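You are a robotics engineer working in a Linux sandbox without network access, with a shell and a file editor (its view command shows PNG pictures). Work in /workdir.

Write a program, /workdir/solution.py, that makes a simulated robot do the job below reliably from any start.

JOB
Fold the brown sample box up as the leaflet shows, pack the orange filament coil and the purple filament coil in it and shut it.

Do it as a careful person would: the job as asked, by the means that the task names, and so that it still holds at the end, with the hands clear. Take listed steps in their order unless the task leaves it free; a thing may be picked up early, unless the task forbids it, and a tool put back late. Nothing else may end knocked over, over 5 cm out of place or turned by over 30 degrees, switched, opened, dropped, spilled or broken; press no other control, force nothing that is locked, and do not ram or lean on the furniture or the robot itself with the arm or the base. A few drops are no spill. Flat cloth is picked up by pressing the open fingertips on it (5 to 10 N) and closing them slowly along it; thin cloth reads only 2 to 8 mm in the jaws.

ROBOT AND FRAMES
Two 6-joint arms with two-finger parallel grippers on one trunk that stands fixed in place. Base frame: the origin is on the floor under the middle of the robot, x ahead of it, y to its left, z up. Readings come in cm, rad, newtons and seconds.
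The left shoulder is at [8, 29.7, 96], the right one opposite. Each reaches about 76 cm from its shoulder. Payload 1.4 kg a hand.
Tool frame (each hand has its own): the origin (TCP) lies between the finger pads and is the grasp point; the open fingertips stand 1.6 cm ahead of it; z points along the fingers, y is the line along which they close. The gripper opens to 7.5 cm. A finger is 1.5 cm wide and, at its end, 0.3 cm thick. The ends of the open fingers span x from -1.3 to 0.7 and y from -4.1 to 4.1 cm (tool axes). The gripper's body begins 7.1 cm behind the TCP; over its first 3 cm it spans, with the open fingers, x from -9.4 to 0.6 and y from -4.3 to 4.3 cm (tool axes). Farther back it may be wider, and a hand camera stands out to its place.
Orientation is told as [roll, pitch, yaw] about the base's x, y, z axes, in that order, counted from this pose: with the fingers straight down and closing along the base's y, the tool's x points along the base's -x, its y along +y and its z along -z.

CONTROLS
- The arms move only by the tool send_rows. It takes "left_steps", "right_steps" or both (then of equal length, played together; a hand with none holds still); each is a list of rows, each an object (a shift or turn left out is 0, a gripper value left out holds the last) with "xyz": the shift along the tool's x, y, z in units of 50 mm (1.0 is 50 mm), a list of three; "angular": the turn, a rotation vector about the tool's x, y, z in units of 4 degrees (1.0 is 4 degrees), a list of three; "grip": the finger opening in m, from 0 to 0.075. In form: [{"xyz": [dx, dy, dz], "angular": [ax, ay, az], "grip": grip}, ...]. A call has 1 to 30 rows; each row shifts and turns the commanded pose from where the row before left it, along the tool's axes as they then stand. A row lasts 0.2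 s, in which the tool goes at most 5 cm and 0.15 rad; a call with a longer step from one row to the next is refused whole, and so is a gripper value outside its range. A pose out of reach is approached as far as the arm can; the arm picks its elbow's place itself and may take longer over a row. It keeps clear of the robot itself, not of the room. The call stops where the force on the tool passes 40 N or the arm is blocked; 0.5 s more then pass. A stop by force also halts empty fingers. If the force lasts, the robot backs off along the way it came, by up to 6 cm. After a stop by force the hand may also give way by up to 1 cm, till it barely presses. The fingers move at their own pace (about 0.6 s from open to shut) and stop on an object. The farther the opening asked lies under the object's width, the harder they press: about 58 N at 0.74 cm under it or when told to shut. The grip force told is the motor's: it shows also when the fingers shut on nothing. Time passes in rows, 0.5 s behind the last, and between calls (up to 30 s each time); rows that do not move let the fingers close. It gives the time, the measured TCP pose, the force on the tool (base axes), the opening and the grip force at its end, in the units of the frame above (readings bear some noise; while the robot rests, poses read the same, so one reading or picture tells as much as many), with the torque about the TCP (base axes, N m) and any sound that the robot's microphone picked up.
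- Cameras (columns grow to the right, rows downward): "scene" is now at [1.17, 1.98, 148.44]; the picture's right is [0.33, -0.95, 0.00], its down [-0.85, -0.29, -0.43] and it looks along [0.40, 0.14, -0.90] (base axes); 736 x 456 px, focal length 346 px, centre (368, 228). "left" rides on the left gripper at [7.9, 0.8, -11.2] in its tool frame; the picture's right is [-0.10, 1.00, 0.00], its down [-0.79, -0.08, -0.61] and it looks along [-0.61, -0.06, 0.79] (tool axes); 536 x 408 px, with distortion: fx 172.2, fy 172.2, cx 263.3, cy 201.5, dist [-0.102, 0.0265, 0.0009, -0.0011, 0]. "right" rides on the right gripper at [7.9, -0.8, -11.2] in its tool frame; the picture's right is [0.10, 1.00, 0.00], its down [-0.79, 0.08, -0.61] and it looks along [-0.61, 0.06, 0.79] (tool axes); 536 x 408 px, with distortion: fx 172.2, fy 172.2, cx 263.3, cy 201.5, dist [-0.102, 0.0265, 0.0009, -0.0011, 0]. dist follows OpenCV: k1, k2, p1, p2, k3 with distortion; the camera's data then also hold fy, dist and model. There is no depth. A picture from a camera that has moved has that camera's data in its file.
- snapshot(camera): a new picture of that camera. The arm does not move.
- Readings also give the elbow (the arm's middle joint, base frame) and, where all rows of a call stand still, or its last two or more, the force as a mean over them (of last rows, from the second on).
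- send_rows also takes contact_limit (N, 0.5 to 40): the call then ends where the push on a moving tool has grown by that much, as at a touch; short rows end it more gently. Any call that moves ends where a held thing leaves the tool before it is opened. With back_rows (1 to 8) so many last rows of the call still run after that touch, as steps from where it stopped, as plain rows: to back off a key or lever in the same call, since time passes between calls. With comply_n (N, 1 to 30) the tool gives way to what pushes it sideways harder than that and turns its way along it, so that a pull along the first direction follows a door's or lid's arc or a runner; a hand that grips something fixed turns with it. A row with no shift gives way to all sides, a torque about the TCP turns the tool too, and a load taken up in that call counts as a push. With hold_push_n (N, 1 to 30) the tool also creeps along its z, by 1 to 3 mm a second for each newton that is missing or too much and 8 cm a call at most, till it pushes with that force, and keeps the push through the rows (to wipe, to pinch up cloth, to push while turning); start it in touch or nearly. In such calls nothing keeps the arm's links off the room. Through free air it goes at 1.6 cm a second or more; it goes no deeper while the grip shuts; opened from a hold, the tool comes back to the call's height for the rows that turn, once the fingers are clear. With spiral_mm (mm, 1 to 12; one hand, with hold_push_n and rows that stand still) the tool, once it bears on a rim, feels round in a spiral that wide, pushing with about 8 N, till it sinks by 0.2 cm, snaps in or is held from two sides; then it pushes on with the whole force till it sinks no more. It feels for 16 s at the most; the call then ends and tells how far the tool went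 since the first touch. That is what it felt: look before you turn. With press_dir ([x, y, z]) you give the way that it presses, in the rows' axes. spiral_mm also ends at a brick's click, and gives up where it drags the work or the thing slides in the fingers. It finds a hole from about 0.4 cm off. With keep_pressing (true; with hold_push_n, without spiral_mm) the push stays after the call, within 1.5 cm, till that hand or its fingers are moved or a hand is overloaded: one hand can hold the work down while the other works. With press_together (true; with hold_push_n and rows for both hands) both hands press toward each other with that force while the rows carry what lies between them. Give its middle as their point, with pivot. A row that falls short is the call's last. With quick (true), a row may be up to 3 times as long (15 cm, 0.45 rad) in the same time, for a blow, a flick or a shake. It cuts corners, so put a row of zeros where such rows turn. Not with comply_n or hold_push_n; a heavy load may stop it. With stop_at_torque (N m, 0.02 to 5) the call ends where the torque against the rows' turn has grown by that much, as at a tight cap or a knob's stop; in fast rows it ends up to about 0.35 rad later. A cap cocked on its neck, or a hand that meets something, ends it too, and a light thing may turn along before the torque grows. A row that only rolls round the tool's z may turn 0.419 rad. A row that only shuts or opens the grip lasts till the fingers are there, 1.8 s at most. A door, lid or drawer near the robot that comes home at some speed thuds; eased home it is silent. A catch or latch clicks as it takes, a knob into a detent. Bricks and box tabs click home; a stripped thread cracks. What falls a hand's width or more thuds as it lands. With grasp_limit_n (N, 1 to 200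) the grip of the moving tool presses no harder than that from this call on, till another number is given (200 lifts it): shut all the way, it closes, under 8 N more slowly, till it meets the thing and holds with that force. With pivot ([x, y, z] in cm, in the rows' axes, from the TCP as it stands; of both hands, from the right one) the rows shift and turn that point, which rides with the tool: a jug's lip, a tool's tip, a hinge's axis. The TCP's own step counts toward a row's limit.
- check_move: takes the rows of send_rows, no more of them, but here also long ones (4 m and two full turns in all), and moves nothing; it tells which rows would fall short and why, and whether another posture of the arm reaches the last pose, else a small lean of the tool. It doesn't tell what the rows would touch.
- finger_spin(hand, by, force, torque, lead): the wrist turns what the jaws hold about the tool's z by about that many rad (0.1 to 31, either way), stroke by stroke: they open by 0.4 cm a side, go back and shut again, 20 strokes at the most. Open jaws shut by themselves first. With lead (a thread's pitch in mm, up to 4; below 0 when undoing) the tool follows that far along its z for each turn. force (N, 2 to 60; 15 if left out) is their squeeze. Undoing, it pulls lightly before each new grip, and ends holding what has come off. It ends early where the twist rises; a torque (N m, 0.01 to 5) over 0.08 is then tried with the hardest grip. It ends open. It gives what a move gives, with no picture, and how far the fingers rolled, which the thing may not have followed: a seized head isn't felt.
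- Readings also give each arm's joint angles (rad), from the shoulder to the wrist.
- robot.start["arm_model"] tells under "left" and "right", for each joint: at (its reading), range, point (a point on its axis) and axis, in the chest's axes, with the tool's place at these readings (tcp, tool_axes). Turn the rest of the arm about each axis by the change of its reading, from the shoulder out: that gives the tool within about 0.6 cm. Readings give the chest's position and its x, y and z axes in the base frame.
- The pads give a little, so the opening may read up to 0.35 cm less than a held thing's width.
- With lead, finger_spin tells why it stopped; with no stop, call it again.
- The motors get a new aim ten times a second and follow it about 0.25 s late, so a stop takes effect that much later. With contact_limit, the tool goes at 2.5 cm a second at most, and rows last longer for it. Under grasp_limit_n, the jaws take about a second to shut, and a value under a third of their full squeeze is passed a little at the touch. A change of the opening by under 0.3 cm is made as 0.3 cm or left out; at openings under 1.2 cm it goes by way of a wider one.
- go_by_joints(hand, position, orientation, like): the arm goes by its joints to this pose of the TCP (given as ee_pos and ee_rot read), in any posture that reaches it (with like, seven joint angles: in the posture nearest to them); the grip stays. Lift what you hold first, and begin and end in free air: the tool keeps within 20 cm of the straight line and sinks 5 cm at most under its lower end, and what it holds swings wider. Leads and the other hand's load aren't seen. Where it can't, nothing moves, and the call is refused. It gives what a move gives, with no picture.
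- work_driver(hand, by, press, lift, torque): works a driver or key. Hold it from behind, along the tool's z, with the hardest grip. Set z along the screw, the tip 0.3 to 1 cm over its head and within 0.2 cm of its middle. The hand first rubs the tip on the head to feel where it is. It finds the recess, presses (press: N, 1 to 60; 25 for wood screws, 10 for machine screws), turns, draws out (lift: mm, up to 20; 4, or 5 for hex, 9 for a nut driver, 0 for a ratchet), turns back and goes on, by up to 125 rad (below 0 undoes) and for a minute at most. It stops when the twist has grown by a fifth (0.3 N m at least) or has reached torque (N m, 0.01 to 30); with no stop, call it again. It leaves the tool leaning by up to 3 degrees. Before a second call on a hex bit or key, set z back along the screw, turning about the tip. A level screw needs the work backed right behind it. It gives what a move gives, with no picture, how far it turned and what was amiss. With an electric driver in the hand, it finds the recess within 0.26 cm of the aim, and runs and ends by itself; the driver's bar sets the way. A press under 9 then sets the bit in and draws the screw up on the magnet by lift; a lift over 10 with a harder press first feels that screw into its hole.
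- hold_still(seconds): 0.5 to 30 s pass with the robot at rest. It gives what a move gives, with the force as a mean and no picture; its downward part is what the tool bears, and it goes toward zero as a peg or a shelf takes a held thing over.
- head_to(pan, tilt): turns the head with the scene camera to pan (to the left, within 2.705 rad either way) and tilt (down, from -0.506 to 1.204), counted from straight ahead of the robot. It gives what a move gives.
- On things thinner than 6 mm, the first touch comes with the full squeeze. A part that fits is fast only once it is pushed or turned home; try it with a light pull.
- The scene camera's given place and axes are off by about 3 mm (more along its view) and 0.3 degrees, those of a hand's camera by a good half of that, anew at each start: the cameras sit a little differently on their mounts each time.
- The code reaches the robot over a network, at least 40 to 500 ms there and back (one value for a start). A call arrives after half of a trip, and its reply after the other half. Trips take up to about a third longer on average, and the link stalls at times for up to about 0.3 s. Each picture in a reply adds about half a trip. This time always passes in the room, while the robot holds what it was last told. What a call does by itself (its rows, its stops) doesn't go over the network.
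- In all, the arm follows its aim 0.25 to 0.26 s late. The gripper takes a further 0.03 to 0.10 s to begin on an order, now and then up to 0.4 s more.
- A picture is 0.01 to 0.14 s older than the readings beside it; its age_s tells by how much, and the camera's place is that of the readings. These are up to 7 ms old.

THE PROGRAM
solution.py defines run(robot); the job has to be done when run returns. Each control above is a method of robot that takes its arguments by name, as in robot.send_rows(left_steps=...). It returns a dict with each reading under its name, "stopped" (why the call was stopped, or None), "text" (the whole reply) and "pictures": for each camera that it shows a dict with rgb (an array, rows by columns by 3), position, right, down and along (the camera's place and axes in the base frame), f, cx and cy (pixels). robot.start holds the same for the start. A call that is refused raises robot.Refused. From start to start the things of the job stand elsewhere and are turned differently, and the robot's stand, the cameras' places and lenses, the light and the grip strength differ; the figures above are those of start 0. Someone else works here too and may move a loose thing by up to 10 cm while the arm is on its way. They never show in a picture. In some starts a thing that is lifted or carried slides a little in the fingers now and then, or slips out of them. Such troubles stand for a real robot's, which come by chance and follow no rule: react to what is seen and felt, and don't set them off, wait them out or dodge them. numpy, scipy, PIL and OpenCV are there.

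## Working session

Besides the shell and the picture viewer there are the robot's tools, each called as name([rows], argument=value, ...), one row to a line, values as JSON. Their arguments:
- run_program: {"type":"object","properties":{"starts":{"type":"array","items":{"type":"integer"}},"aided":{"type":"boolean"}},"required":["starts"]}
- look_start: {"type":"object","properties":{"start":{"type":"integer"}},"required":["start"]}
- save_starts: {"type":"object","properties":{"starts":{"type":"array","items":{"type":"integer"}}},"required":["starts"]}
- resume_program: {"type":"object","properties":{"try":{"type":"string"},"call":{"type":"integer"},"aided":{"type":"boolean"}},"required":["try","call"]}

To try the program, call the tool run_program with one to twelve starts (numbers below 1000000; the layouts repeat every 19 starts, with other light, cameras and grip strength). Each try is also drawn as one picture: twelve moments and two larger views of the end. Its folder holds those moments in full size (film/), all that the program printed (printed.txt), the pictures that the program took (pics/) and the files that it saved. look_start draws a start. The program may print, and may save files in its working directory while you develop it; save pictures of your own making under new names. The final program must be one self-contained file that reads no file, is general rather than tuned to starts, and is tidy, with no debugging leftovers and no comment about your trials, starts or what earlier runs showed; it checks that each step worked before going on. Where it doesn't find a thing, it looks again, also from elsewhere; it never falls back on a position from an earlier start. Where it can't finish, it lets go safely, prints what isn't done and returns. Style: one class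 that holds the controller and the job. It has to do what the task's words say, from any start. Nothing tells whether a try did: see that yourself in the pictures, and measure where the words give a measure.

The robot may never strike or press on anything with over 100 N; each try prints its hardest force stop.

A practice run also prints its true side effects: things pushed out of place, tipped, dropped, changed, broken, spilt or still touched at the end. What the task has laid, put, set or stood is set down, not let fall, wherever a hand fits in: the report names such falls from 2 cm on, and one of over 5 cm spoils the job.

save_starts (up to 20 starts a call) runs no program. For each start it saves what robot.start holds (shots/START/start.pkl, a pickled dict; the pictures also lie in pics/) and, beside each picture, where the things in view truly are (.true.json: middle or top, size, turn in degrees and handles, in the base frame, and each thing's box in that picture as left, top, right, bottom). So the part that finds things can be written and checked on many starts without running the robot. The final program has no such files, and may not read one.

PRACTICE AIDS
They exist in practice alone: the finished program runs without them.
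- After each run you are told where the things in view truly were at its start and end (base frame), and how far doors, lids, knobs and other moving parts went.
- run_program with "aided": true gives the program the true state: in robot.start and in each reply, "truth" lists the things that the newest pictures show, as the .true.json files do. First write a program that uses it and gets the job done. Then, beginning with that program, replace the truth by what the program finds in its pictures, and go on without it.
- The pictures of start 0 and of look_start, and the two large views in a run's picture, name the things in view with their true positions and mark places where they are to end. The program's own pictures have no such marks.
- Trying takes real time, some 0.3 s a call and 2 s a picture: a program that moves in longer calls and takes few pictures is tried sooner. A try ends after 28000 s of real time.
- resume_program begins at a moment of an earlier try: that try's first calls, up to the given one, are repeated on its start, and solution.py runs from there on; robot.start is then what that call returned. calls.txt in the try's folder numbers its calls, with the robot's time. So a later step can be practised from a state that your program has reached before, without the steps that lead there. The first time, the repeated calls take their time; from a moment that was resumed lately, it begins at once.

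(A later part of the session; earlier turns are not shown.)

```bash
cd /workdir; ls; wc -l src/*.py exp.py; cat src/c_job.py
```

```text
__pycache__
an.py
build.sh
c_job_033.py
c_job_034.py
c_job_046.py
c_job_049.py
cal.pkl
cal.py
cal2.pkl
cal2.py
cal3.py
exp.py
exp_026.py
exp_029.py
exp_033.py
exp_038.py
exp_039.py
exp_044.py
exp_046.py
exp_047.py
exp_050.py
exp_052.py
f2.py
f3.py
f4.py
f5.py
feas.py
fr.py
geo.py
kin.py
lag.py
lay.py
ld.py
lib0.py
lib1.py
lk.sh
mont.py
outl.py
pics
runs
shots
solution.py
src
start0
tab.py
tr.py
tr.sh
trk.py
v
vis0.py
  311 src/a_head.py
  312 src/b_ctrl.py
  356 src/c_job.py
  115 src/dev.py
   91 exp.py
 1185 total

    def look(self, camera="left"):
        return self.see(camera)

    # ---- raising a panel from the table ----

    def jaws(self, name, inner, roll, gap, grip=None, press=0.0, step=None, even=False):
        """The jaws across a crease: the inner fingertip so far out and up from it, the outer one raised by roll."""
        crease = CREASES[name]
        outward = np.append(polar(1, crease.bearing), 0)
        aside = -np.sign(lean(crease.yaw)[:, 1] @ outward) * gap / 2
        point = self.at(np.append(crease.place, inner[1]) + inner[0] * outward, lean(crease.yaw, crease.bearing, roll),
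                        gap if grip is None else grip, aside, (0, 0, -press), step)
        return point._replace(aside=0.0) if even else point

    def most_roll(self, name, inner, gap):
        joints = self.aim["left"]
        for roll in range(15, CREASES[name].roll + 1, 5):
            joints, miss = self.solve("left", *self.jaws(name, inner, roll + 2, gap)[:2], joints)
            if miss > 0.3:
                return max(roll - 5, 15)
        return roll

    def review(self, name, angle, spread, shift=0.4):
        """Look at a panel that has just been let go."""
        if self.unsure["left"]:
            self.anchor("left")
        self.expect(name, angle, spread)
        self.loosen(shift, 2 * shift)
        self.look()

    def pry(self, name, press):
        """Pinch the panel between its crease and its edge and roll the hand, so that it stays up a little."""
        out, up = polar(CREASES[name].width, self.fold(name))
        gap, most = min(out + 1.9, 7.5), min(self.most_roll(name, (0, CARD), out), 45)
        inner, level = out + 0.55 - gap, -2.3
        landed = self.jaws(name, (inner, CARD), level, gap, press=11, even=True)
        self.move(left=[self.jaws(name, (inner, 1.4 + up), level, gap), self.jaws(name, (inner, CARD), level, gap, step=0.5)])
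        self.move(left=[landed] + [landed._replace(grip=grip, step=99) for grip in steps(gap, out - 0.2, 0.45)]
                  + [self.jaws(name, (-0.3, CARD), roll, out + 0.1, out - (0.5 if roll < 24 else 0.8),
                               min(press, 11 + 2 * (roll + 3)), 99)
                     for roll in np.r_[level + 1, level + 1, level + 1, steps(level + 1, 16, 3.2), steps(16, most, 5)]], sliding=True)
        outward = yawed(self.state[2] + CREASES[name].bearing)[:, 0]
        roll = np.degrees(np.arcsin(self.aimed("left")[1][:, 2] @ outward))
        self.move(left=[self.jaws(name, (-0.3, 0.6), roll, 7.5), self.jaws(name, (-0.5, 4), 0.7 * roll, 7.5),
                        self.jaws(name, (-1, 5.5), -2, 7.5)])
        self.review(name, self.fold(name) + 10, 8)

    def clamp(self, name):
        """Shut the jaws on the raised panel's edge, which stands it upright; gives the radius of the fingertips."""
        width, start = CREASES[name].width, self.fold(name)
        out, up = polar(width, start)
        depth = min(up - 0.1, 2.4)
        path = [self.jaws(name, (out - 6, up + 1.5), 0, 7.5), self.jaws(name, (out - 6, up - depth + 0.3), 0, 7.5, step=1)]
        for angle in np.arange(start, 89, 8):
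            edge, gap = polar(width, angle), depth / np.tan(np.radians(angle)) + CARD
            gap = min(gap, out + CARD)
            path.append(self.jaws(name, (edge[0] + 0.15 - gap, edge[1] - depth + 0.15), 0, gap, press=3, step=99))
        path.append(self.jaws(name, (-0.15, width - depth + 0.15), 0, CARD, 0, 3))
        self.move(left=path)
        self.tips('clamped')
        return width - depth

    def clamped(self, name, radius, angle, grip=0.0):
        return self.jaws(name, polar(radius, angle) + polar(CARD / 2, angle + 90) + [0, CARD / 2], angle - 90, CARD, grip, 3, 99)

    def bend(self, name, radius, angle):
        """Lay the clamped panel over as far as the wrist can follow, and let it go where it comes to rest."""
        angle = min(angle, 90 + self.most_roll(name, polar(radius, 135), CARD))
        self.move(left=[self.clamped(name, radius, a) for a in steps(90, angle, 5)])
        self.tips('clamp rolled')
        self.now = self.robot.hold_still(seconds=2)
        rest = 0.6 * angle - 5
        out, up = polar(CREASES[name].width, rest)
        self.move(left=[self.clamped(name, radius, a) for a in steps(angle, min(rest + 10, 90), 7)]
                  + [self.jaws(name, (out - 5, up - 1.5), 0, 7.5, step=1), self.jaws(name, (out - 5, up + 1.5), 0, 7.5)])
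        self.review(name, rest, 10, 0.7)

    def press_over(self, name, angle, seconds=2, press=22):
        """With one fingertip holding the box down behind the crease, lay the panel over with the other."""
        width, start = CREASES[name].width, self.fold(name)
        out, up = polar(width, start)
        behind = min(6.7 - out, width + 0.8)
        roll = min(self.most_roll(name, (-behind, CARD), 4), 35)
        radius = min(behind * np.sin(np.radians(roll)), width - 1.2)

        def pressing(angle):
            span = polar(radius, angle) + polar(CARD / 2, angle - 90) + [behind, -0.3]
            return self.jaws(name, (-behind, 0.45), np.degrees(np.arctan2(span[1], span[0])), np.hypot(*span),
                             press=press, step=99, even=True)

        path = [self.jaws(name, (-behind, up + 1.5), 2, 7.5), self.jaws(name, (-behind, CARD), 2, 7.5, step=1.2),
                self.jaws(name, (-behind, CARD), 2, 7.5, press=press)]
        shut = behind * np.cos(np.radians(roll)) + CARD
        path += [self.jaws(name, (-behind, CARD + 0.15 * part), 2 + part * (roll - 2), 7.5 + part ** 2 * (shut - 7.5),
                           press=press, step=99) for part in steps(0, 1, 0.11)]
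        self.move(left=path)
        self.tips(f'anchored behind {behind:.1f} roll {roll} radius {radius:.1f}')
        self.move(left=[pressing(a) for a in steps(90 + roll, angle, 5)])
        self.tips('pressed')
        self.now = self.robot.hold_still(seconds=seconds)
        rest = 0.6 * angle - 4
        out, up = polar(width, rest)
        self.move(left=[self.jaws(name, (-behind, CARD), 15, 7.5, press=15, step=1),
                        self.jaws(name, (-behind, CARD), 2, 7.5, step=1), self.jaws(name, (-behind, up + 1.5), 2, 7.5)])
        self.review(name, rest - 4, 10, 0.7)

    def carry(self, hand, place):
        """Slide the box, which that hand holds, to this x, y and yaw."""
        tip, rotation = self.local(self.aimed(hand)[0]), yawed(-self.state[2]) @ self.aimed(hand)[1]
        self.state[BOX] = place
        self.move(1.5, **{hand: [self.at(tip + rotation[:, 2] * TIP, rotation)]})
        self.loosen(0.5, 1.5)

    def drag_box(self, place, hands):
        """Press the fingertips on the flat blank and slide it to this x, y and yaw; turning it takes both hands."""
        start, u, v = self.state[BOX].copy(), np.clip(40 - self.state[0], -5, 5), 11 if len(hands) > 1 else 5
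        if len(hands) == 1:
            place = np.r_[place[:2], start[2]]

        def pressing(height, press=0.0, step=None):
            return {hand: self.on_floor(hand, u, v, height, press, step) for hand in hands}

        def through(*stages):
            self.move(**{hand: [stage[hand] for stage in stages] for hand in hands})

        self.swing(**pressing(8))
        for hand in hands:
            self.see(hand)
        through(pressing(2), pressing(CARD, step=0.7), pressing(CARD, 9))
        stages = [pressing(CARD, 9, 1.5)]
        for part in steps(0, 1, 1 / max(np.linalg.norm((place - start) * [1, 1, 0.2]), 1)):
            self.state[BOX] = start + part * (place - start)
            stages.append({hand: point._replace(push=point.push + 4.2 * unit(point.position - stages[-1][hand].position))
                           for hand, point in pressing(CARD, 9, 1.5).items()})
        through(*stages[1:])
        through(pressing(CARD), pressing(8))
        self.loosen(1, 3)
        self.see("left")

    def raise_panel(self, name, rest, place=None):
        self.swing(left=self.jaws(name, (-1, 9), -2, 7.5))
        self.move(left=[self.jaws(name, (-1, 4), -2, 7.5)])
        self.look()
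        presses = 0
        for attempt in range(10):
            if self.fold(name) > rest - 4 or presses == 2:
                break
            try:
                if self.fold(name) < 22:
                    self.pry(name, 17)
                elif self.fold(name) < 48:
                    radius = self.clamp(name)
                    if place is not None:
                        self.carry("left", place)
                    self.bend(name, radius, min(130, (rest + 5) / 0.6))
                else:
                    self.press_over(name, min((rest + 4) / 0.6 + 10, 178))
                    presses += 1
            except Halted:
                self.back_off("left", 7.5)
                self.review(name, self.fold(name) + 10, 12, 0.8)
        self.move(left=[self.jaws(name, (-3, 9), 0, 7.5)])

    def lay_side(self, side):
        """While the right hand holds the box down, lay a side wall over onto the floor, so that it springs back upright."""
        name = ("side", side)
        out = polar(5.8, self.fold(name))[0]

        def touching(out, up, inward=0.0, down=0.0, step=None):
            return self.at((side * (7.65 + out), 4, up), lean(-90, -90, 18), 0, 0.0, (-side * inward, 0, -down), step)

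        self.swing(left=touching(out + 2, 10))
        self.hold_floor("right", -3 * side, 4)
        force, inside = 3.0, -3.7
        self.move(left=[touching(out + 2, 4), touching(out + 0.4, 4, step=0.8), touching(0.4, 4, 1.5, step=0.7),
                        touching(-1.5, 3.6, force, step=0.6), touching(inside, 3.1, force, 1, 0.5)])
        for _ in range(4):
            short = side * self.tip("left")[0] - 7.65 - inside
            if short < 0.2:
                break
            force += min(1.2 * short, 1.5)
            self.move(left=[touching(inside, 3.1, force, 1)])
        self.move(left=[touching(inside, 2.9, force, 3, 0.3)])
        self.now = self.robot.hold_still(seconds=1)
        self.move(left=[touching(inside, 3.3, step=1), touching(-2, 4.2), touching(1.5, 4.5), touching(1.5, 10)])
        self.leave_floor("right", -3 * side, 4)
        for end in (-1, 1):
            self.expect(("ear", side, end), -2, 4)
        self.review(name, 80, 5, 0.5)

    # ---- the ears ----

    def on_ear(self, ear, angle, height, grip, press=0.0, step=None):
        """The jaws across an ear that stands at this angle, the fingertips so far up its side wall."""
        _, side, end = ear
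        rotation, shift = panel_frames({("side", side): min(self.fold(("side", side)) + 5, 90), ear: angle})[ear]
        x, z = np.array([0, side * end, 0]), np.array([-side, 0, 0])
        tip = rotation @ [side * (7.65 + height), end * (7.82 + (3.4 if side < 0 else 4.4)), 0] + shift
        tool = np.array([x, np.cross(z, x), z]).T @ about([0, 1, 0], -20 * (side > 0))
        return self.at(tip, rotation @ tool, grip, 0.0, (0, 0, -press), step)

    def fold_ear(self, hand, ear, angle, press):
        start, height = max(self.fold(ear), -10), 3.9
        gap = min(3.5 + 0.12 * (start - self.fold(ear)), 7.5)
        self.swing(**{hand: self.on_ear(ear, start, 9, gap)})
        self.see(hand)
        self.move(**{hand: [self.on_ear(ear, start, 6.5, gap), self.on_ear(ear, start, height, gap, step=1),
                            self.on_ear(ear, start, height, 0.3), self.on_ear(ear, start, height, 0)]})
        self.move(**{hand: [self.on_ear(ear, a, height, 0, np.interp(a, [0, 70], [0, press]), 99)
                            for a in steps(start, angle, 6)]})
        rest = 0.6 * angle - 5
        self.move(**{hand: [self.on_ear(ear, a, height, 0, press, 99) for a in steps(angle, rest, 7)]
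                     + [self.on_ear(ear, rest, height, 3), self.on_ear(ear, rest, 9, 3)]})
        self.expect(ear, rest - 5, 8)
        self.expect(("side", ear[1]), self.fold(("side", ear[1])), 3)
        self.loosen(0.7, 3)
        self.see(hand)

    def shift_box(self, place):
        """Take the box by the top of a side wall and slide it to this x, y and yaw."""
        name = ("side", 1 if self.state[0] + place[0] < 72 else -1)
        out, up = polar(5.8, self.fold(name))

        def across(out, up, grip, step=None):
            return self.at((name[1] * (7.65 + out), 1.5, up), lean(-90), grip, step=step)

        self.swing(left=across(out, 9, 4))
        self.see("left")
        self.move(left=[across(out, 6.5, 4), across(out - 0.3, 4.2, 4, 1.2), across(0.2, 4.2, 0.3), across(0, 4.2, 0)])
        self.carry("left", place)
        self.move(left=[across(0.3, 4.2, 3.5), across(0.8, 9, 4)])
        self.loosen(0.5, 1.5)
        self.see("left")

    # ---- the front wall ----

    def on_floor(self, hand, u, v, height, press=0.0, step=None):
        """The shut fingertips over the box's floor, so far from its middle towards that hand, leaning away from the other."""
        side = 1 if hand == "left" else -1
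        return self.at((u, side * v, height), lean(0, -90 * side, 28) @ about([0, 1, 0], -15), 0, 0.0, (0, 0, -press), step)

    def hold_floor(self, hand, u=1, v=2.5):
        self.swing(**{hand: self.on_floor(hand, u, v + 1.5, 10)})
        self.see(hand)
        self.move(**{hand: [self.on_floor(hand, u, v, 2), self.on_floor(hand, u, v, CARD, step=0.7),
                            self.on_floor(hand, u, v, CARD, 4)]})
        for press in (17, 12, 9) if hand == "left" else (8, 7, 6):
            with suppress(Halted):
                return self.move(**{hand: [self.on_floor(hand, u, v, CARD, press)]})

    def leave_floor(self, hand, u=1, v=2.5):
        self.move(**{hand: [self.on_floor(hand, u, v, CARD), self.on_floor(hand, u, v + 1.5, 10), self.on_floor(hand, u, v + 27, 14)]})

    def on_inner(self, u, front, roll, radius, grip, force=0.0, step=None):
        """The jaws across the inner wall, which stands on the front wall's end and leans by roll towards the lid."""
        out, up = polar(6.49, front) + polar(radius, 90 + roll)
        return self.at((u, -8.15 - out, CARD / 2 + up), lean(0, -90, roll) @ about([0, 1, 0], -12), grip,
                       0.0, (0, *polar(force, 90 - front)), step)

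    def take_inner(self, u):
        clear = self.on_inner(u, 0, -48, 8, 4.5)
        self.swing(right=clear._replace(position=clear.position + [0, 0, 6]))
        self.look("right")
        self.move(right=[self.on_inner(u, 0, -48, 7.5, 4.5), self.on_inner(u, 0, -48, 3.6, 4.5, step=1.2),
                         self.on_inner(u, 0, -48, 3.6, 0.3), self.on_inner(u, 0, -48, 3.6, 0)])

    def leave_inner(self, u):
        clear = self.on_inner(u, 0, -48, 8, 4.5)
        self.move(right=[self.on_inner(u, 0, -48, 3.6, 4.5), clear, clear._replace(position=clear.position + [0, 0, 6])])

    def lift_front(self):
        """Lift the front wall by the inner wall, so that it stays half up."""
        self.take_inner(0)
        self.move(right=[self.on_inner(0, a, np.interp(a, [0, 56, 84], [-48, 5, 18]), 3.6, 0, 3.5, 99) for a in steps(0, 84, 4)])
        self.tips('lifted', 'right')
        self.move(right=[self.on_inner(0, a, np.interp(a, [46, 84], [-8, 18]), 3.6, 0, 0, 99) for a in steps(84, 46, 6)]
                  + [self.on_inner(0, 45, -9, 3.6, 4.5), self.on_inner(0, 45, -9, 8, 4.5)])
        self.expect("front", 44, 6)
        self.expect("inner", self.fold("inner"), 5)

    def straddle(self, outer, inner, grip=None, push=(0, 0), step=None):
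        """One fingertip outside the front wall at (v, w), the other at a place on the inner wall."""
        span = np.subtract(inner, outer)
        gap = np.hypot(*span)
        rotation = lean(0, 90, np.degrees(np.arctan2(span[1], span[0]))) @ about([0, 1, 0], self.pitch)
        return self.at((self.u, *outer), rotation, gap if grip is None else grip, -gap / 2, (0, *push), step)._replace(aside=0.0)

    @staticmethod
    def inner_face(front, top, total):
        """Where the fingertip bears on the inner wall, in (v, w); total is the top's and the inner wall's fold."""
        return ([-8.15, CARD / 2] + polar(5.81, 180 - front) + polar(0.68, 180 - front - top)
                + polar(4, 180 - front - total) + polar(CARD / 2, 270 - front - total))

    # ---- the back wall and the lid ----

    def on_flap(self, back, roll, radius, grip, step=None):
        """The jaws across the flap while the back wall and the lid stand at this angle."""
        out, up = polar(21.14, back) + polar(radius, 90 + roll)
        return self.at((0, 8.15 + out, CARD / 2 + up), lean(0, 90, roll) @ about([0, 1, 0], -15), grip, step=step)

    def behind_lid(self, radius, angle, roll, step=None):
        out, up = polar(radius, angle)
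        return self.at((0, 8.15 + out, CARD / 2 + up), lean(0, -90, roll) @ about([0, 1, 0], -15), 0, step=step)

    def raise_back(self):
        start = self.fold("flap") - 90
        self.swing(left=self.on_flap(0, start, 9, 4.5))
        self.see("left")
        self.hold_floor("right")
        start = self.fold("flap") - 90
        self.move(left=[self.on_flap(0, start, 6.5, 4.5), self.on_flap(0, start, 3, 4.5, 1.2), self.on_flap(0, start, 3, 0.3),
                        self.on_flap(0, start, 3, 0)])
        self.move(left=[self.on_flap(a, min(start + a, start + 0.75 * a + 3), 3, 0, 99) for a in steps(0, 55, 3)])
        self.now = self.robot.hold_still(seconds=1)
        self.move(left=[self.on_flap(a, start + 0.75 * a + 3, 3, 0, 99) for a in steps(55, 27, 4)]
                  + [self.on_flap(26, start + 24, 3, 4.5), self.on_flap(26, start + 24, 8, 4.5), self.on_flap(35, 0, 12, 4.5)])
        self.expect("back", 26, 5)
        self.expect("lid", 0, 2)
        self.expect("flap", self.fold("flap"), 5)
        self.see("left")
        back = self.fold("back")
        self.move(left=[self.behind_lid(29, back + 8, 20), self.behind_lid(26, back - 9, 50), self.behind_lid(19, back - 8, 50)])
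        self.move(left=[self.behind_lid(np.interp(a, [25, 60], [19, 16]), a, 50, 99) for a in steps(back - 8, 98, 4)])
        self.now = self.robot.hold_still(seconds=2)
        self.move(left=[self.behind_lid(16, 60, 50), self.behind_lid(22, 35, 50), self.behind_lid(28, 35, 40)])
        self.leave_floor("right")
        self.expect("back", 48, 6)
        self.expect("lid", 3, 5)
        self.see("right")

    def closing(self, angle, push, radius=4.5):
        """One fingertip holds the back wall upright; the other has laid the lid over by this angle."""
        span = [-0.3, 1.37] + polar(radius, 90 + angle) + polar(CARD / 2, angle)
        gap = np.hypot(*span)
        return self.at((0, 8.45, 4.6), lean(0, -90, np.degrees(np.arctan2(span[1], -span[0]))), gap, gap / 2, (0, *push),
                       0.5)._replace(aside=0.0)

    def close_lid(self):
        block = lean(0, 90, 35)
        self.swing(right=self.at((0, -13, 9), block, 0))
        self.see("right")
        self.move(right=[self.at((0, -10.5, 3.5), block), self.at((0, -8.7, 3.5), block, step=0.7)])
        behind = lean(0, -90, 62)
        self.move(left=[self.at((0, 24, 5), behind, 0), self.at((0, 15, 2.6), behind), self.at((0, 12, 3), behind)])
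        for outer, gap, push in (((10.3, 4), 3, 3), ((8.9, 4.6), 5.5, 3)):
            self.move(left=[self.at((0, *outer), behind, gap, gap / 2, (0, -push, 0), 0.8)])
        for angle, push in ((15, (-4, -1)), (30, (-4, -2)), (45, (-4, -4)), (60, (-4, -6)), (75, (-4, -8)), (90, (-4, -12))):
            self.move(left=[self.closing(angle, push)])
        self.move(right=[self.at((0, -11, 5), block), self.at((0, -11, 9), block), self.at((0, -5.5, 9), block)])
        self.move(right=[self.at((0, -5.5, 6.1), block, step=0.6)])
        self.move(right=[self.at((0, -5.5, 6.1), block, push=(0, 0, -15))])
        self.now = self.robot.hold_still(seconds=5)
        self.move(left=[self.closing(80, (0, 0))._replace(grip=7.5), self.at((0, 12, 13), lean(0, -90, 25))])
        self.move(right=[self.at((0, -5.5, 6.1), block), self.at((0, -5.5, 8), block, step=0.5)])
        self.move(right=[self.at((0, -14, 14), block)])
```

```bash
cd /workdir; cat exp.py; cat src/dev.py; cat build.sh
```

```text
EDGE={0:21,2:30,5:30,8:30,10:30,17:30,9:25,13:35,14:35,15:35}
def calib(d):
    for k in range(2):
        d.swing(left=d.at((-3,12+3*k,10-4*k),lean(-10-40*k,-30,15+20*k),0)); d.see('left')
def clicked(s): return any('click' in str(e['reply'].get('heard','')) for e in s.log)
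def fold_in(s):
    f0,i0=s.fold('front'),s.fold('inner')
    span=polar(6.2,62)
    def up(front,off=0.0,force=0,step=0.6):
        p=s.inner_face(front,0,np.interp(front,[f0,88],[i0,48]))+[-off,0]
        return s.straddle(p-span,p,None,(force,0),step)
    p=up(f0,3,step=2.5); s.move(right=[p._replace(position=p.position+[0,0,4]),p]); s.look('right')
    f0,i0=s.fold('front'),s.fold('inner')
    s.move(right=[up(f0,0,step=1)]+[up(a,0,1.5,99) for a in steps(f0,88,4)])
    for T,t,o,down in ((65,8,(-8.5,3.4),1),(90,10,(-8.45,2.6),3),(112,12,(-8.4,2.2),5),(125,16,(-8.3,2.2),6),(140,25,(-8.3,2.2),6),(158,40,(-8.3,2.2),6),(178,58,(-8.3,2.3),6)):
        s.move(right=[s.straddle(o,s.inner_face(90,t,T),None,(0,-down),0.4)],sliding=True); s.tips('f','right')
def pinch(s,w,N,push,tilt=0,n=3,step=.3):
    gap=1+4*np.sin(np.radians(abs(tilt)))
    o=np.array([-7.32,w])-polar(gap,-tilt)
    s.move(right=[s.straddle(o,(-7.32,w),0,push,step)]*n,sliding=True,grasp_limit_n=N)
def ears(s,v,w,gap,press=0,step=None): return s.at((0,v,w),lean(-90,-90,18),gap,0,(0,-0.1*press,-press),step)
def seat(s):
    s.move(left=[s.on_floor('left',1,2.5,CARD),s.on_floor('left',1,4,10),ears(s,7.9,10,7.5)])
    s.look('left')
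    s.move(left=[ears(s,7.9,7,7.5),ears(s,7.9,5.8,7.5,0,.5),ears(s,7.8,5.7,7.5,6,.5)])
    for g,f in ((7.0,10),(6.5,14),(6.0,17)):
        if not clicked(s): s.move(left=[ears(s,7.7,5.6,g,f,.2)]*2,sliding=True)
def prelude(d):
    X=max(38,EDGE.get(START%19,0)+8.5)
    d.take_truth(); d.swing(right=d.above(28,-35,20,lean(0),0)); calib(d)
    d.swing(left=d.at((0,16,14),lean(0),0))
    for k in range(2):
        d.swing(right=d.at((-3,-22-3*k,14-3*k),lean(30+30*k,60,30+10*k),7.5)); d.see('right')
    for k in range(3):
        if abs(d.state[2])<3 and np.hypot(d.state[0]-X,d.state[1]-16)<1.5: break
        d.drag_box(np.array([X,16,0]),HANDS); d.take_truth()
    d.swing(right=d.above(32,-25,14,lean(0),0))
    d.raise_panel('inner',26)
    if d.fold('inner')<29: d.pry('inner',17)
    for side in (-1,1):
        d.raise_panel(('side',side),62)
        for k in range(2):
            if d.fold(('side',side))<77: d.lay_side(side)
    d.p('SIDES',d.n)
    d.swing(left=d.at((3,12,11),lean(0),0))
    d.take_inner(5); d.carry('right',(X,16,0))
    for ear,a in ((('ear',1,1),160),(('ear',-1,1),160),(('ear',-1,-1),152)): d.fold_ear('left',ear,a,3)
    d.swing(left=d.at((0,12,12),lean(0),0))
    d.carry('right',(X,9,0)); d.leave_inner(5)
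    d.hold_floor('left',0,11)
    d.fold_ear('right',('ear',1,-1),150,0)
    d.p('EARS',d.n)
    d.swing(right=d.at((0,-20,13),lean(0,90,30),4.5))
    d.move(left=[d.on_floor('left',0,11,CARD),d.on_floor('left',0,12,10)]); d.hold_floor('left')
    d.lift_front()
    d.p('LIFTED',d.n)

def pull_sides(s):
    s.move(left=[s.on_floor('left',1,2.5,CARD),s.on_floor('left',1,4,10),ears(s,8,10,7.5)])
    s.look('left')
    s.move(left=[ears(s,8,7.3,7.5),ears(s,8,6.2,7.5,0,.5),ears(s,8,6.2,7.5,9,.5)])
    s.move(left=[ears(s,8,w,g,10,99) for g,w in zip(np.linspace(7.5,5,8),np.linspace(6.2,5.4,8))],sliding=True)



def crease_top(s,lift,deep,most):
    up=polar(5.7,s.fold('inner'))[1]; press=18; a0=1.5; r0=-5
    def anchored(behind,roll,gap,press=press,step=99,height=CARD,grip=None):
        return s.jaws('inner',(-0.6-behind,height),roll,gap,grip,press,step,True)
    s.move(left=[anchored(a0,0,7.5,0,2.5,up+1.5),anchored(a0,0,7.5,0,1),anchored(a0,0,7.5,step=1)]
           +[anchored(a0,np.interp(g,[a0+1,5,6,7.5],[r0,3,3,0]),g) for g in steps(7.5,a0+1.0,0.45)]+[anchored(a0,r0,a0+.8,grip=a0+.5)]*2,sliding=True)
    s.tips('touch')
    g0=s.now['left_finger_gap']; g1=g0-.7; r1=np.degrees(np.arcsin(lift/g1))
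    s.move(left=[anchored(a0-.2*p,r0+p*(r1-r0),g0+p*(g1-g0),grip=g0-.3+p*(g1-g0)) for p in steps(0,1,.1)],sliding=True); s.tips('lifted')
    for k,r in enumerate(deep):
        s.move(left=[anchored(1.2,r1*.7,g1+.6,10),anchored(1.2,0,2.6,10),anchored(1.2,-5,2.6),anchored(1.2,-5,2.6)],sliding=True); s.tips('landed')
        s.move(left=[anchored(.8,r-3,1.6,grip=1.3),anchored(.5,r-2,1.1,grip=.6),anchored(.3,r,.6,grip=0),anchored(.15,r,.3,grip=0),anchored(.15,r,.3,grip=0)],sliding=True); s.tips('shut')
        s.move(left=[anchored(.15,roll,.3,14,grip=0) for roll in steps(r,most,4)]+[anchored(.15,most,.3,14,grip=0)]*3,sliding=True); s.tips('over')
        s.move(left=[anchored(.15,roll,.3,8,grip=0) for roll in steps(most,15,7)],sliding=True); r1=12; g1=.8
    s.move(left=[anchored(1.2,0,3.5,0,1.5,1),anchored(1.5,0,4,0,2.5,8)],sliding=True)
    s.expect('top',60,10); s.review('inner',38,12,1)
def experiment(d):
    s=d; d.use_truth=True
    X=max(38,EDGE.get(START%19,0)+8.5)
    d.take_truth(); d.swing(right=d.above(28,-35,20,lean(0),0)); calib(d)
    d.raise_panel('inner',26)
    r=d.clamp('inner')
    s.move(left=[s.jaws('inner',(-1.3,r),0,7.5),s.jaws('inner',(-1.3,6),0,7.5)]); s.review('inner',45,6,.7)
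    d.p('READY',d.n)
    V={12:(.6,(0,0),58),31:(.7,(0,0),58),16:(.6,(-4,-4),58),35:(.7,(4,4),62)}[START]
    crease_top(d,*V)


# ================= development harness =================
import pickle, time, sys, os, traceback
np.set_printoptions(precision=2, suppress=True, linewidth=220)
TN={'front wall':'front','wall top':'top','inner wall':'inner','back wall':'back','lid':'lid','lid flap':'flap','left side':('side',-1),'right side':('side',1),'left lid wing':('wing',-1),'right lid wing':('wing',1),'left back ear':('ear',-1,1),'right back ear':('ear',1,1),'left front ear':('ear',-1,-1),'right front ear':('ear',1,-1)}
def short(n):
    if isinstance(n,str): return n
    return {'side':'S','wing':'W','ear':'E'}[n[0]]+'nf'[n[1]>0]+('FB'[n[2]>0] if len(n)>2 else '')
def vec(v,n=1): return '('+','.join('0' if abs(x)<.5*10.**-n else f'{x:.{n}f}' for x in v)+')'
def true_box(truth):
    now={t['name']:t for t in truth}
    if 'brown sample box' not in now: return None
    b=now['brown sample box']; c=np.array(b['centre']); num=0
    for nm,p in(('lid',None),('front wall',(0,-8.15)),('back wall',(0,8.15)),('left side',(-7.65,0)),('right side',(7.65,0))):
        t=now.get('brown sample box '+nm)
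        if t and p: d=np.array(t['pivot'])-c; num+=complex(d[0],d[1])*complex(p[0],-p[1])
    yaw=np.degrees(np.angle(num)) if abs(num)>100 else b['yaw']
    return np.array([c[0],c[1],yaw]),b['tilt'],c[2]
RESUME=None
START=int((re.findall(r'start(\d+)',os.getcwd()) or [0])[-1])
class Spy:
    def __init__(s,robot,dev): s._r=robot; s._d=dev; s.start=robot.start; s.Refused=robot.Refused
    def __getattr__(s,name):
        def call(**kw):
            d=s._d
            if name=='snapshot': d.mark()
            r=getattr(s._r,name)(**kw); d.got(name,kw,r); return r
        return call
class Dev(BoxPacker):
    verbose=True; use_truth=False
    def __init__(s,robot):
        s.log=[]; s.T={}; s.tb=None; s.n=0; s.out=open('trace.txt','w',buffering=1); s.fits=[]; s.seen_now=set()
        spy=Spy(robot,s)
        if RESUME:
            log=pickle.load(open(f'/workdir/runs/{RESUME[0]}/log.pkl','rb')); spy.start={**log[0]['reply'],**robot.start}; spy.start['chest position']=log[0]['reply']['chest position']
        BoxPacker.__init__(s,spy); s.got('start',{},spy.start); s.n=0
        if RESUME: s.restore(log,RESUME[1]); s.p('RESUMED',RESUME,'ee diff',[vec(np.subtract(robot.start[h+'_ee_pos'],s.now[h+'_ee_pos']),2) for h in HANDS if h+'_ee_pos' in robot.start]); s.got('start',{},robot.start)
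    def mark(s): pass
    def got(s,name,kw,r):
        if name not in('snapshot','check_move','start'): s.n+=1
        elif name=='snapshot': s.n+=1
        s.log.append(dict(call=name,n=s.n,kw=kw,reply=r,state=s.state.copy(),cov=s.cov.copy(),aim=dict(s.aim),sent=dict(s.sent),lead=dict(s.lead),grip=dict(s.grip),push=dict(s.push),bias=dict(s.bias),extra={k:pickle.loads(pickle.dumps(getattr(s,k))) for k in getattr(s,'KEEP',()) if hasattr(s,k)}))
        if 'truth' in r:
            s.seen_now=set()
            for t in r['truth']:
                k=TN.get(t['name'][17:],t['name']); s.T[k]=t; s.seen_now.add(k)
            s.tb=true_box(r['truth']) or s.tb
        for l in r.get('text','').split('\n'):
            if l and not l.startswith(('left_','right_','left joints','right joints','clock','chest','head','taken','stops so far')): s.p('   TEXT',l.replace('out of reach, approached as far as the arm can','OOR').replace('the commanded pose is now the measured one','CMD=MEAS')[:260])
    def p(s,*a): print(*a,file=s.out)
    def truth_text(s):
        if s.tb is None: return ''
        return ' '.join(f"{short(k)}={s.T[k]['now']:.0f}{'' if k in s.seen_now else '?'}" for k in NAMES if k in s.T and abs(s.T[k]['now'])>2.5)+f" | box{vec(s.tb[0])}"+(f" tilt{s.tb[1]}" if s.tb[1] else '')
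    def play(s,plans,**kw):
        miss=max(r.miss for rows in plans.values() for r in rows)
        try: BoxPacker.play(s,plans,**kw); ok=None
        except Halted as e: ok=e
        t=f"#{s.n} t={s.now['clock']:.0f} "
        for h in plans:
            p,R=s.aimed(h); F=np.array(s.now[h+'_contact_force'])@yawed(s.state[2]); a=plans[h][-1].aside; q=s.local(p+R@[0,a,TIP])
            t+=f"{h[0].upper()}{vec(q)} d{vec(s.tip(h,a)-q)} F{vec(F,0)} g{s.now[h+'_finger_gap']:.1f} "
        s.p(t+(f'MISS {miss:.1f} ' if miss>.3 else '')+s.truth_text())
        if ok: raise ok
    def track(s,name,cam,*a,**k):
        t0=time.process_time(); before=s.state.copy(); s.fit=None; sh=BoxPacker.track(s,name,cam,*a,**k)
        s.p(f"#{s.n} see {name} share {sh:.2f} ({time.process_time()-t0:.1f}s) est",' '.join(f"{short(k)}={a:.0f}" for k,a in zip(NAMES,s.state[FOLDS]) if abs(a)>1.5),vec(s.state[:3]),'TRUE',s.truth_text())
        if s.fit is not None: cv2.imwrite(f'fit_{s.n:03d}_{name}.jpg',draw_fit(s.fit),[1,92])
        return sh
    def take_truth(s,folds=True):
        s.state[BOX]=s.tb[0]; s.cov[BOX,:]=0; s.cov[:,BOX]=0; s.cov[BOX,BOX]=np.diag([.05,.05,.3])**2
        for k in NAMES:
            if folds and k in s.seen_now: s.expect(k,s.T[k]['now'],.5)
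    def look(s,*a,**k):
        r=BoxPacker.look(s,*a,**k)
        if s.use_truth: s.take_truth()
        return r
    def tips(s,tag,hand='left'):
        g=s.now[hand+'_finger_gap']; sh=0; s.p('     ',tag,vec(s.tip(hand,-g/2)-sh),vec(s.tip(hand,g/2)-sh),'grip',s.now[hand+'_grip_force'],'T',vec(np.array(s.now[hand+'_wrist_torque'])@yawed(s.state[2]),2))
    def probe(s,tag,hand='left'):
        """true tool pose by one picture, estimate untouched"""
        keep=s.state.copy(),s.cov.copy(); s.loosen(.5,1); s.cov[ERRORS[hand],:]=0; s.cov[:,ERRORS[hand]]=0
        cam=s.picture(hand); model=s.corrected(hand,cam,np.r_[s.state,np.zeros(6)])[0]; p,R=s.pose(hand)
        sh=BoxPacker.track(s,hand,cam,8); c=s.fit[0]; D=c.axes@model.axes.T; R2=D@R; p2=c.position+D@(p-model.position)
        st=s.state; s.state=s.fit[1][:SIZE]; g=s.now[hand+'_finger_gap']
        tips=[s.local(p2+R2@[0,a*g/2,TIP]) for a in(-1,1)]; Y=yawed(s.state[2])
        s.state,s.cov=keep
        s.p(f"      probe {tag} sh {sh:.2f} rot-model{vec(np.degrees(rotvec(D))@Y)} rot-aim{vec(np.degrees(rotvec(R2@s.aimed(hand)[1].T))@Y)} tips{vec(tips[0],2)}{vec(tips[1],2)} grip {s.now[hand+'_grip_force']} T{vec(np.array(s.now[hand+'_wrist_torque'])@Y,2)}")
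    def check(s,hand,*wps):
        before,axes=s.sent[hand]; rows=[]; j=s.aim[hand]
        for wp in wps:
            j,miss=s.solve(hand,wp.position,wp.rotation,j); p,R=forward(s.arms[hand],j)[:2]
            rows.append({'xyz':((p-before)@axes/5).tolist(),'angular':(np.degrees(rotvec(axes.T@R))/4).tolist(),'grip':(wp.grip or 0)/100}); before,axes=p,R
        r=s.robot._r.check_move(**{hand+'_steps':rows}); return f'miss {miss:.1f} '+r['text'].replace('\n',' | ')[:300]
    def restore(s,log,n):
        i=max(i for i,e in enumerate(log) if e['n']==n); e=log[min(i+1,len(log)-1)]
        s.arms=log[0]['arms']; s.state,s.cov=e['state'],e['cov']; e=log[i]; s.aim,s.sent,s.lead,s.grip,s.push,s.bias=e['aim'],e['sent'],e['lead'],e['grip'],e['push'],e['bias']
        for k,v in e['extra'].items(): setattr(s,k,v)
        for e in log[:i+1]:
            if 'clock' in e['reply']: s.now=e['reply']
            for t in e['reply'].get('truth',[]): s.T[TN.get(t['name'][17:],t['name'])]=t
        s.unsure={h:False for h in HANDS}; s.n=n; s.log=[dict(e,reply={**e['reply'],'pictures':{}}) for e in log[:i+1]]; s.tb=true_box(list(s.T.values()))
    def save(s):
        s.log[0]['arms']=s.arms; pickle.dump(s.log,open('log.pkl','wb'))
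def draw_fit(fit,sc=1.5):
    cam,state,e,off,w=fit
    im=cv2.resize(cam.rgb[...,::-1],None,fx=sc,fy=sc,interpolation=cv2.INTER_CUBIC)
    for p,n,o,k in zip(e.pixel,e.normal,off,w):
        cv2.circle(im,tuple(((p+.5)*sc).astype(int).tolist()),1,(0,255,0) if k>.4 else (0,0,255),-1)
    return im
def run(robot):
    d=Dev(robot)
    try: experiment(d)
    except Exception: d.p(traceback.format_exc()); print('EXCEPTION')
    finally: d.save()
#!/bin/sh
cd /workdir; cat src/a_head.py src/b_ctrl.py src/c_job.py src/dev.py exp.py > solution.py; python3 -m py_compile solution.py
```

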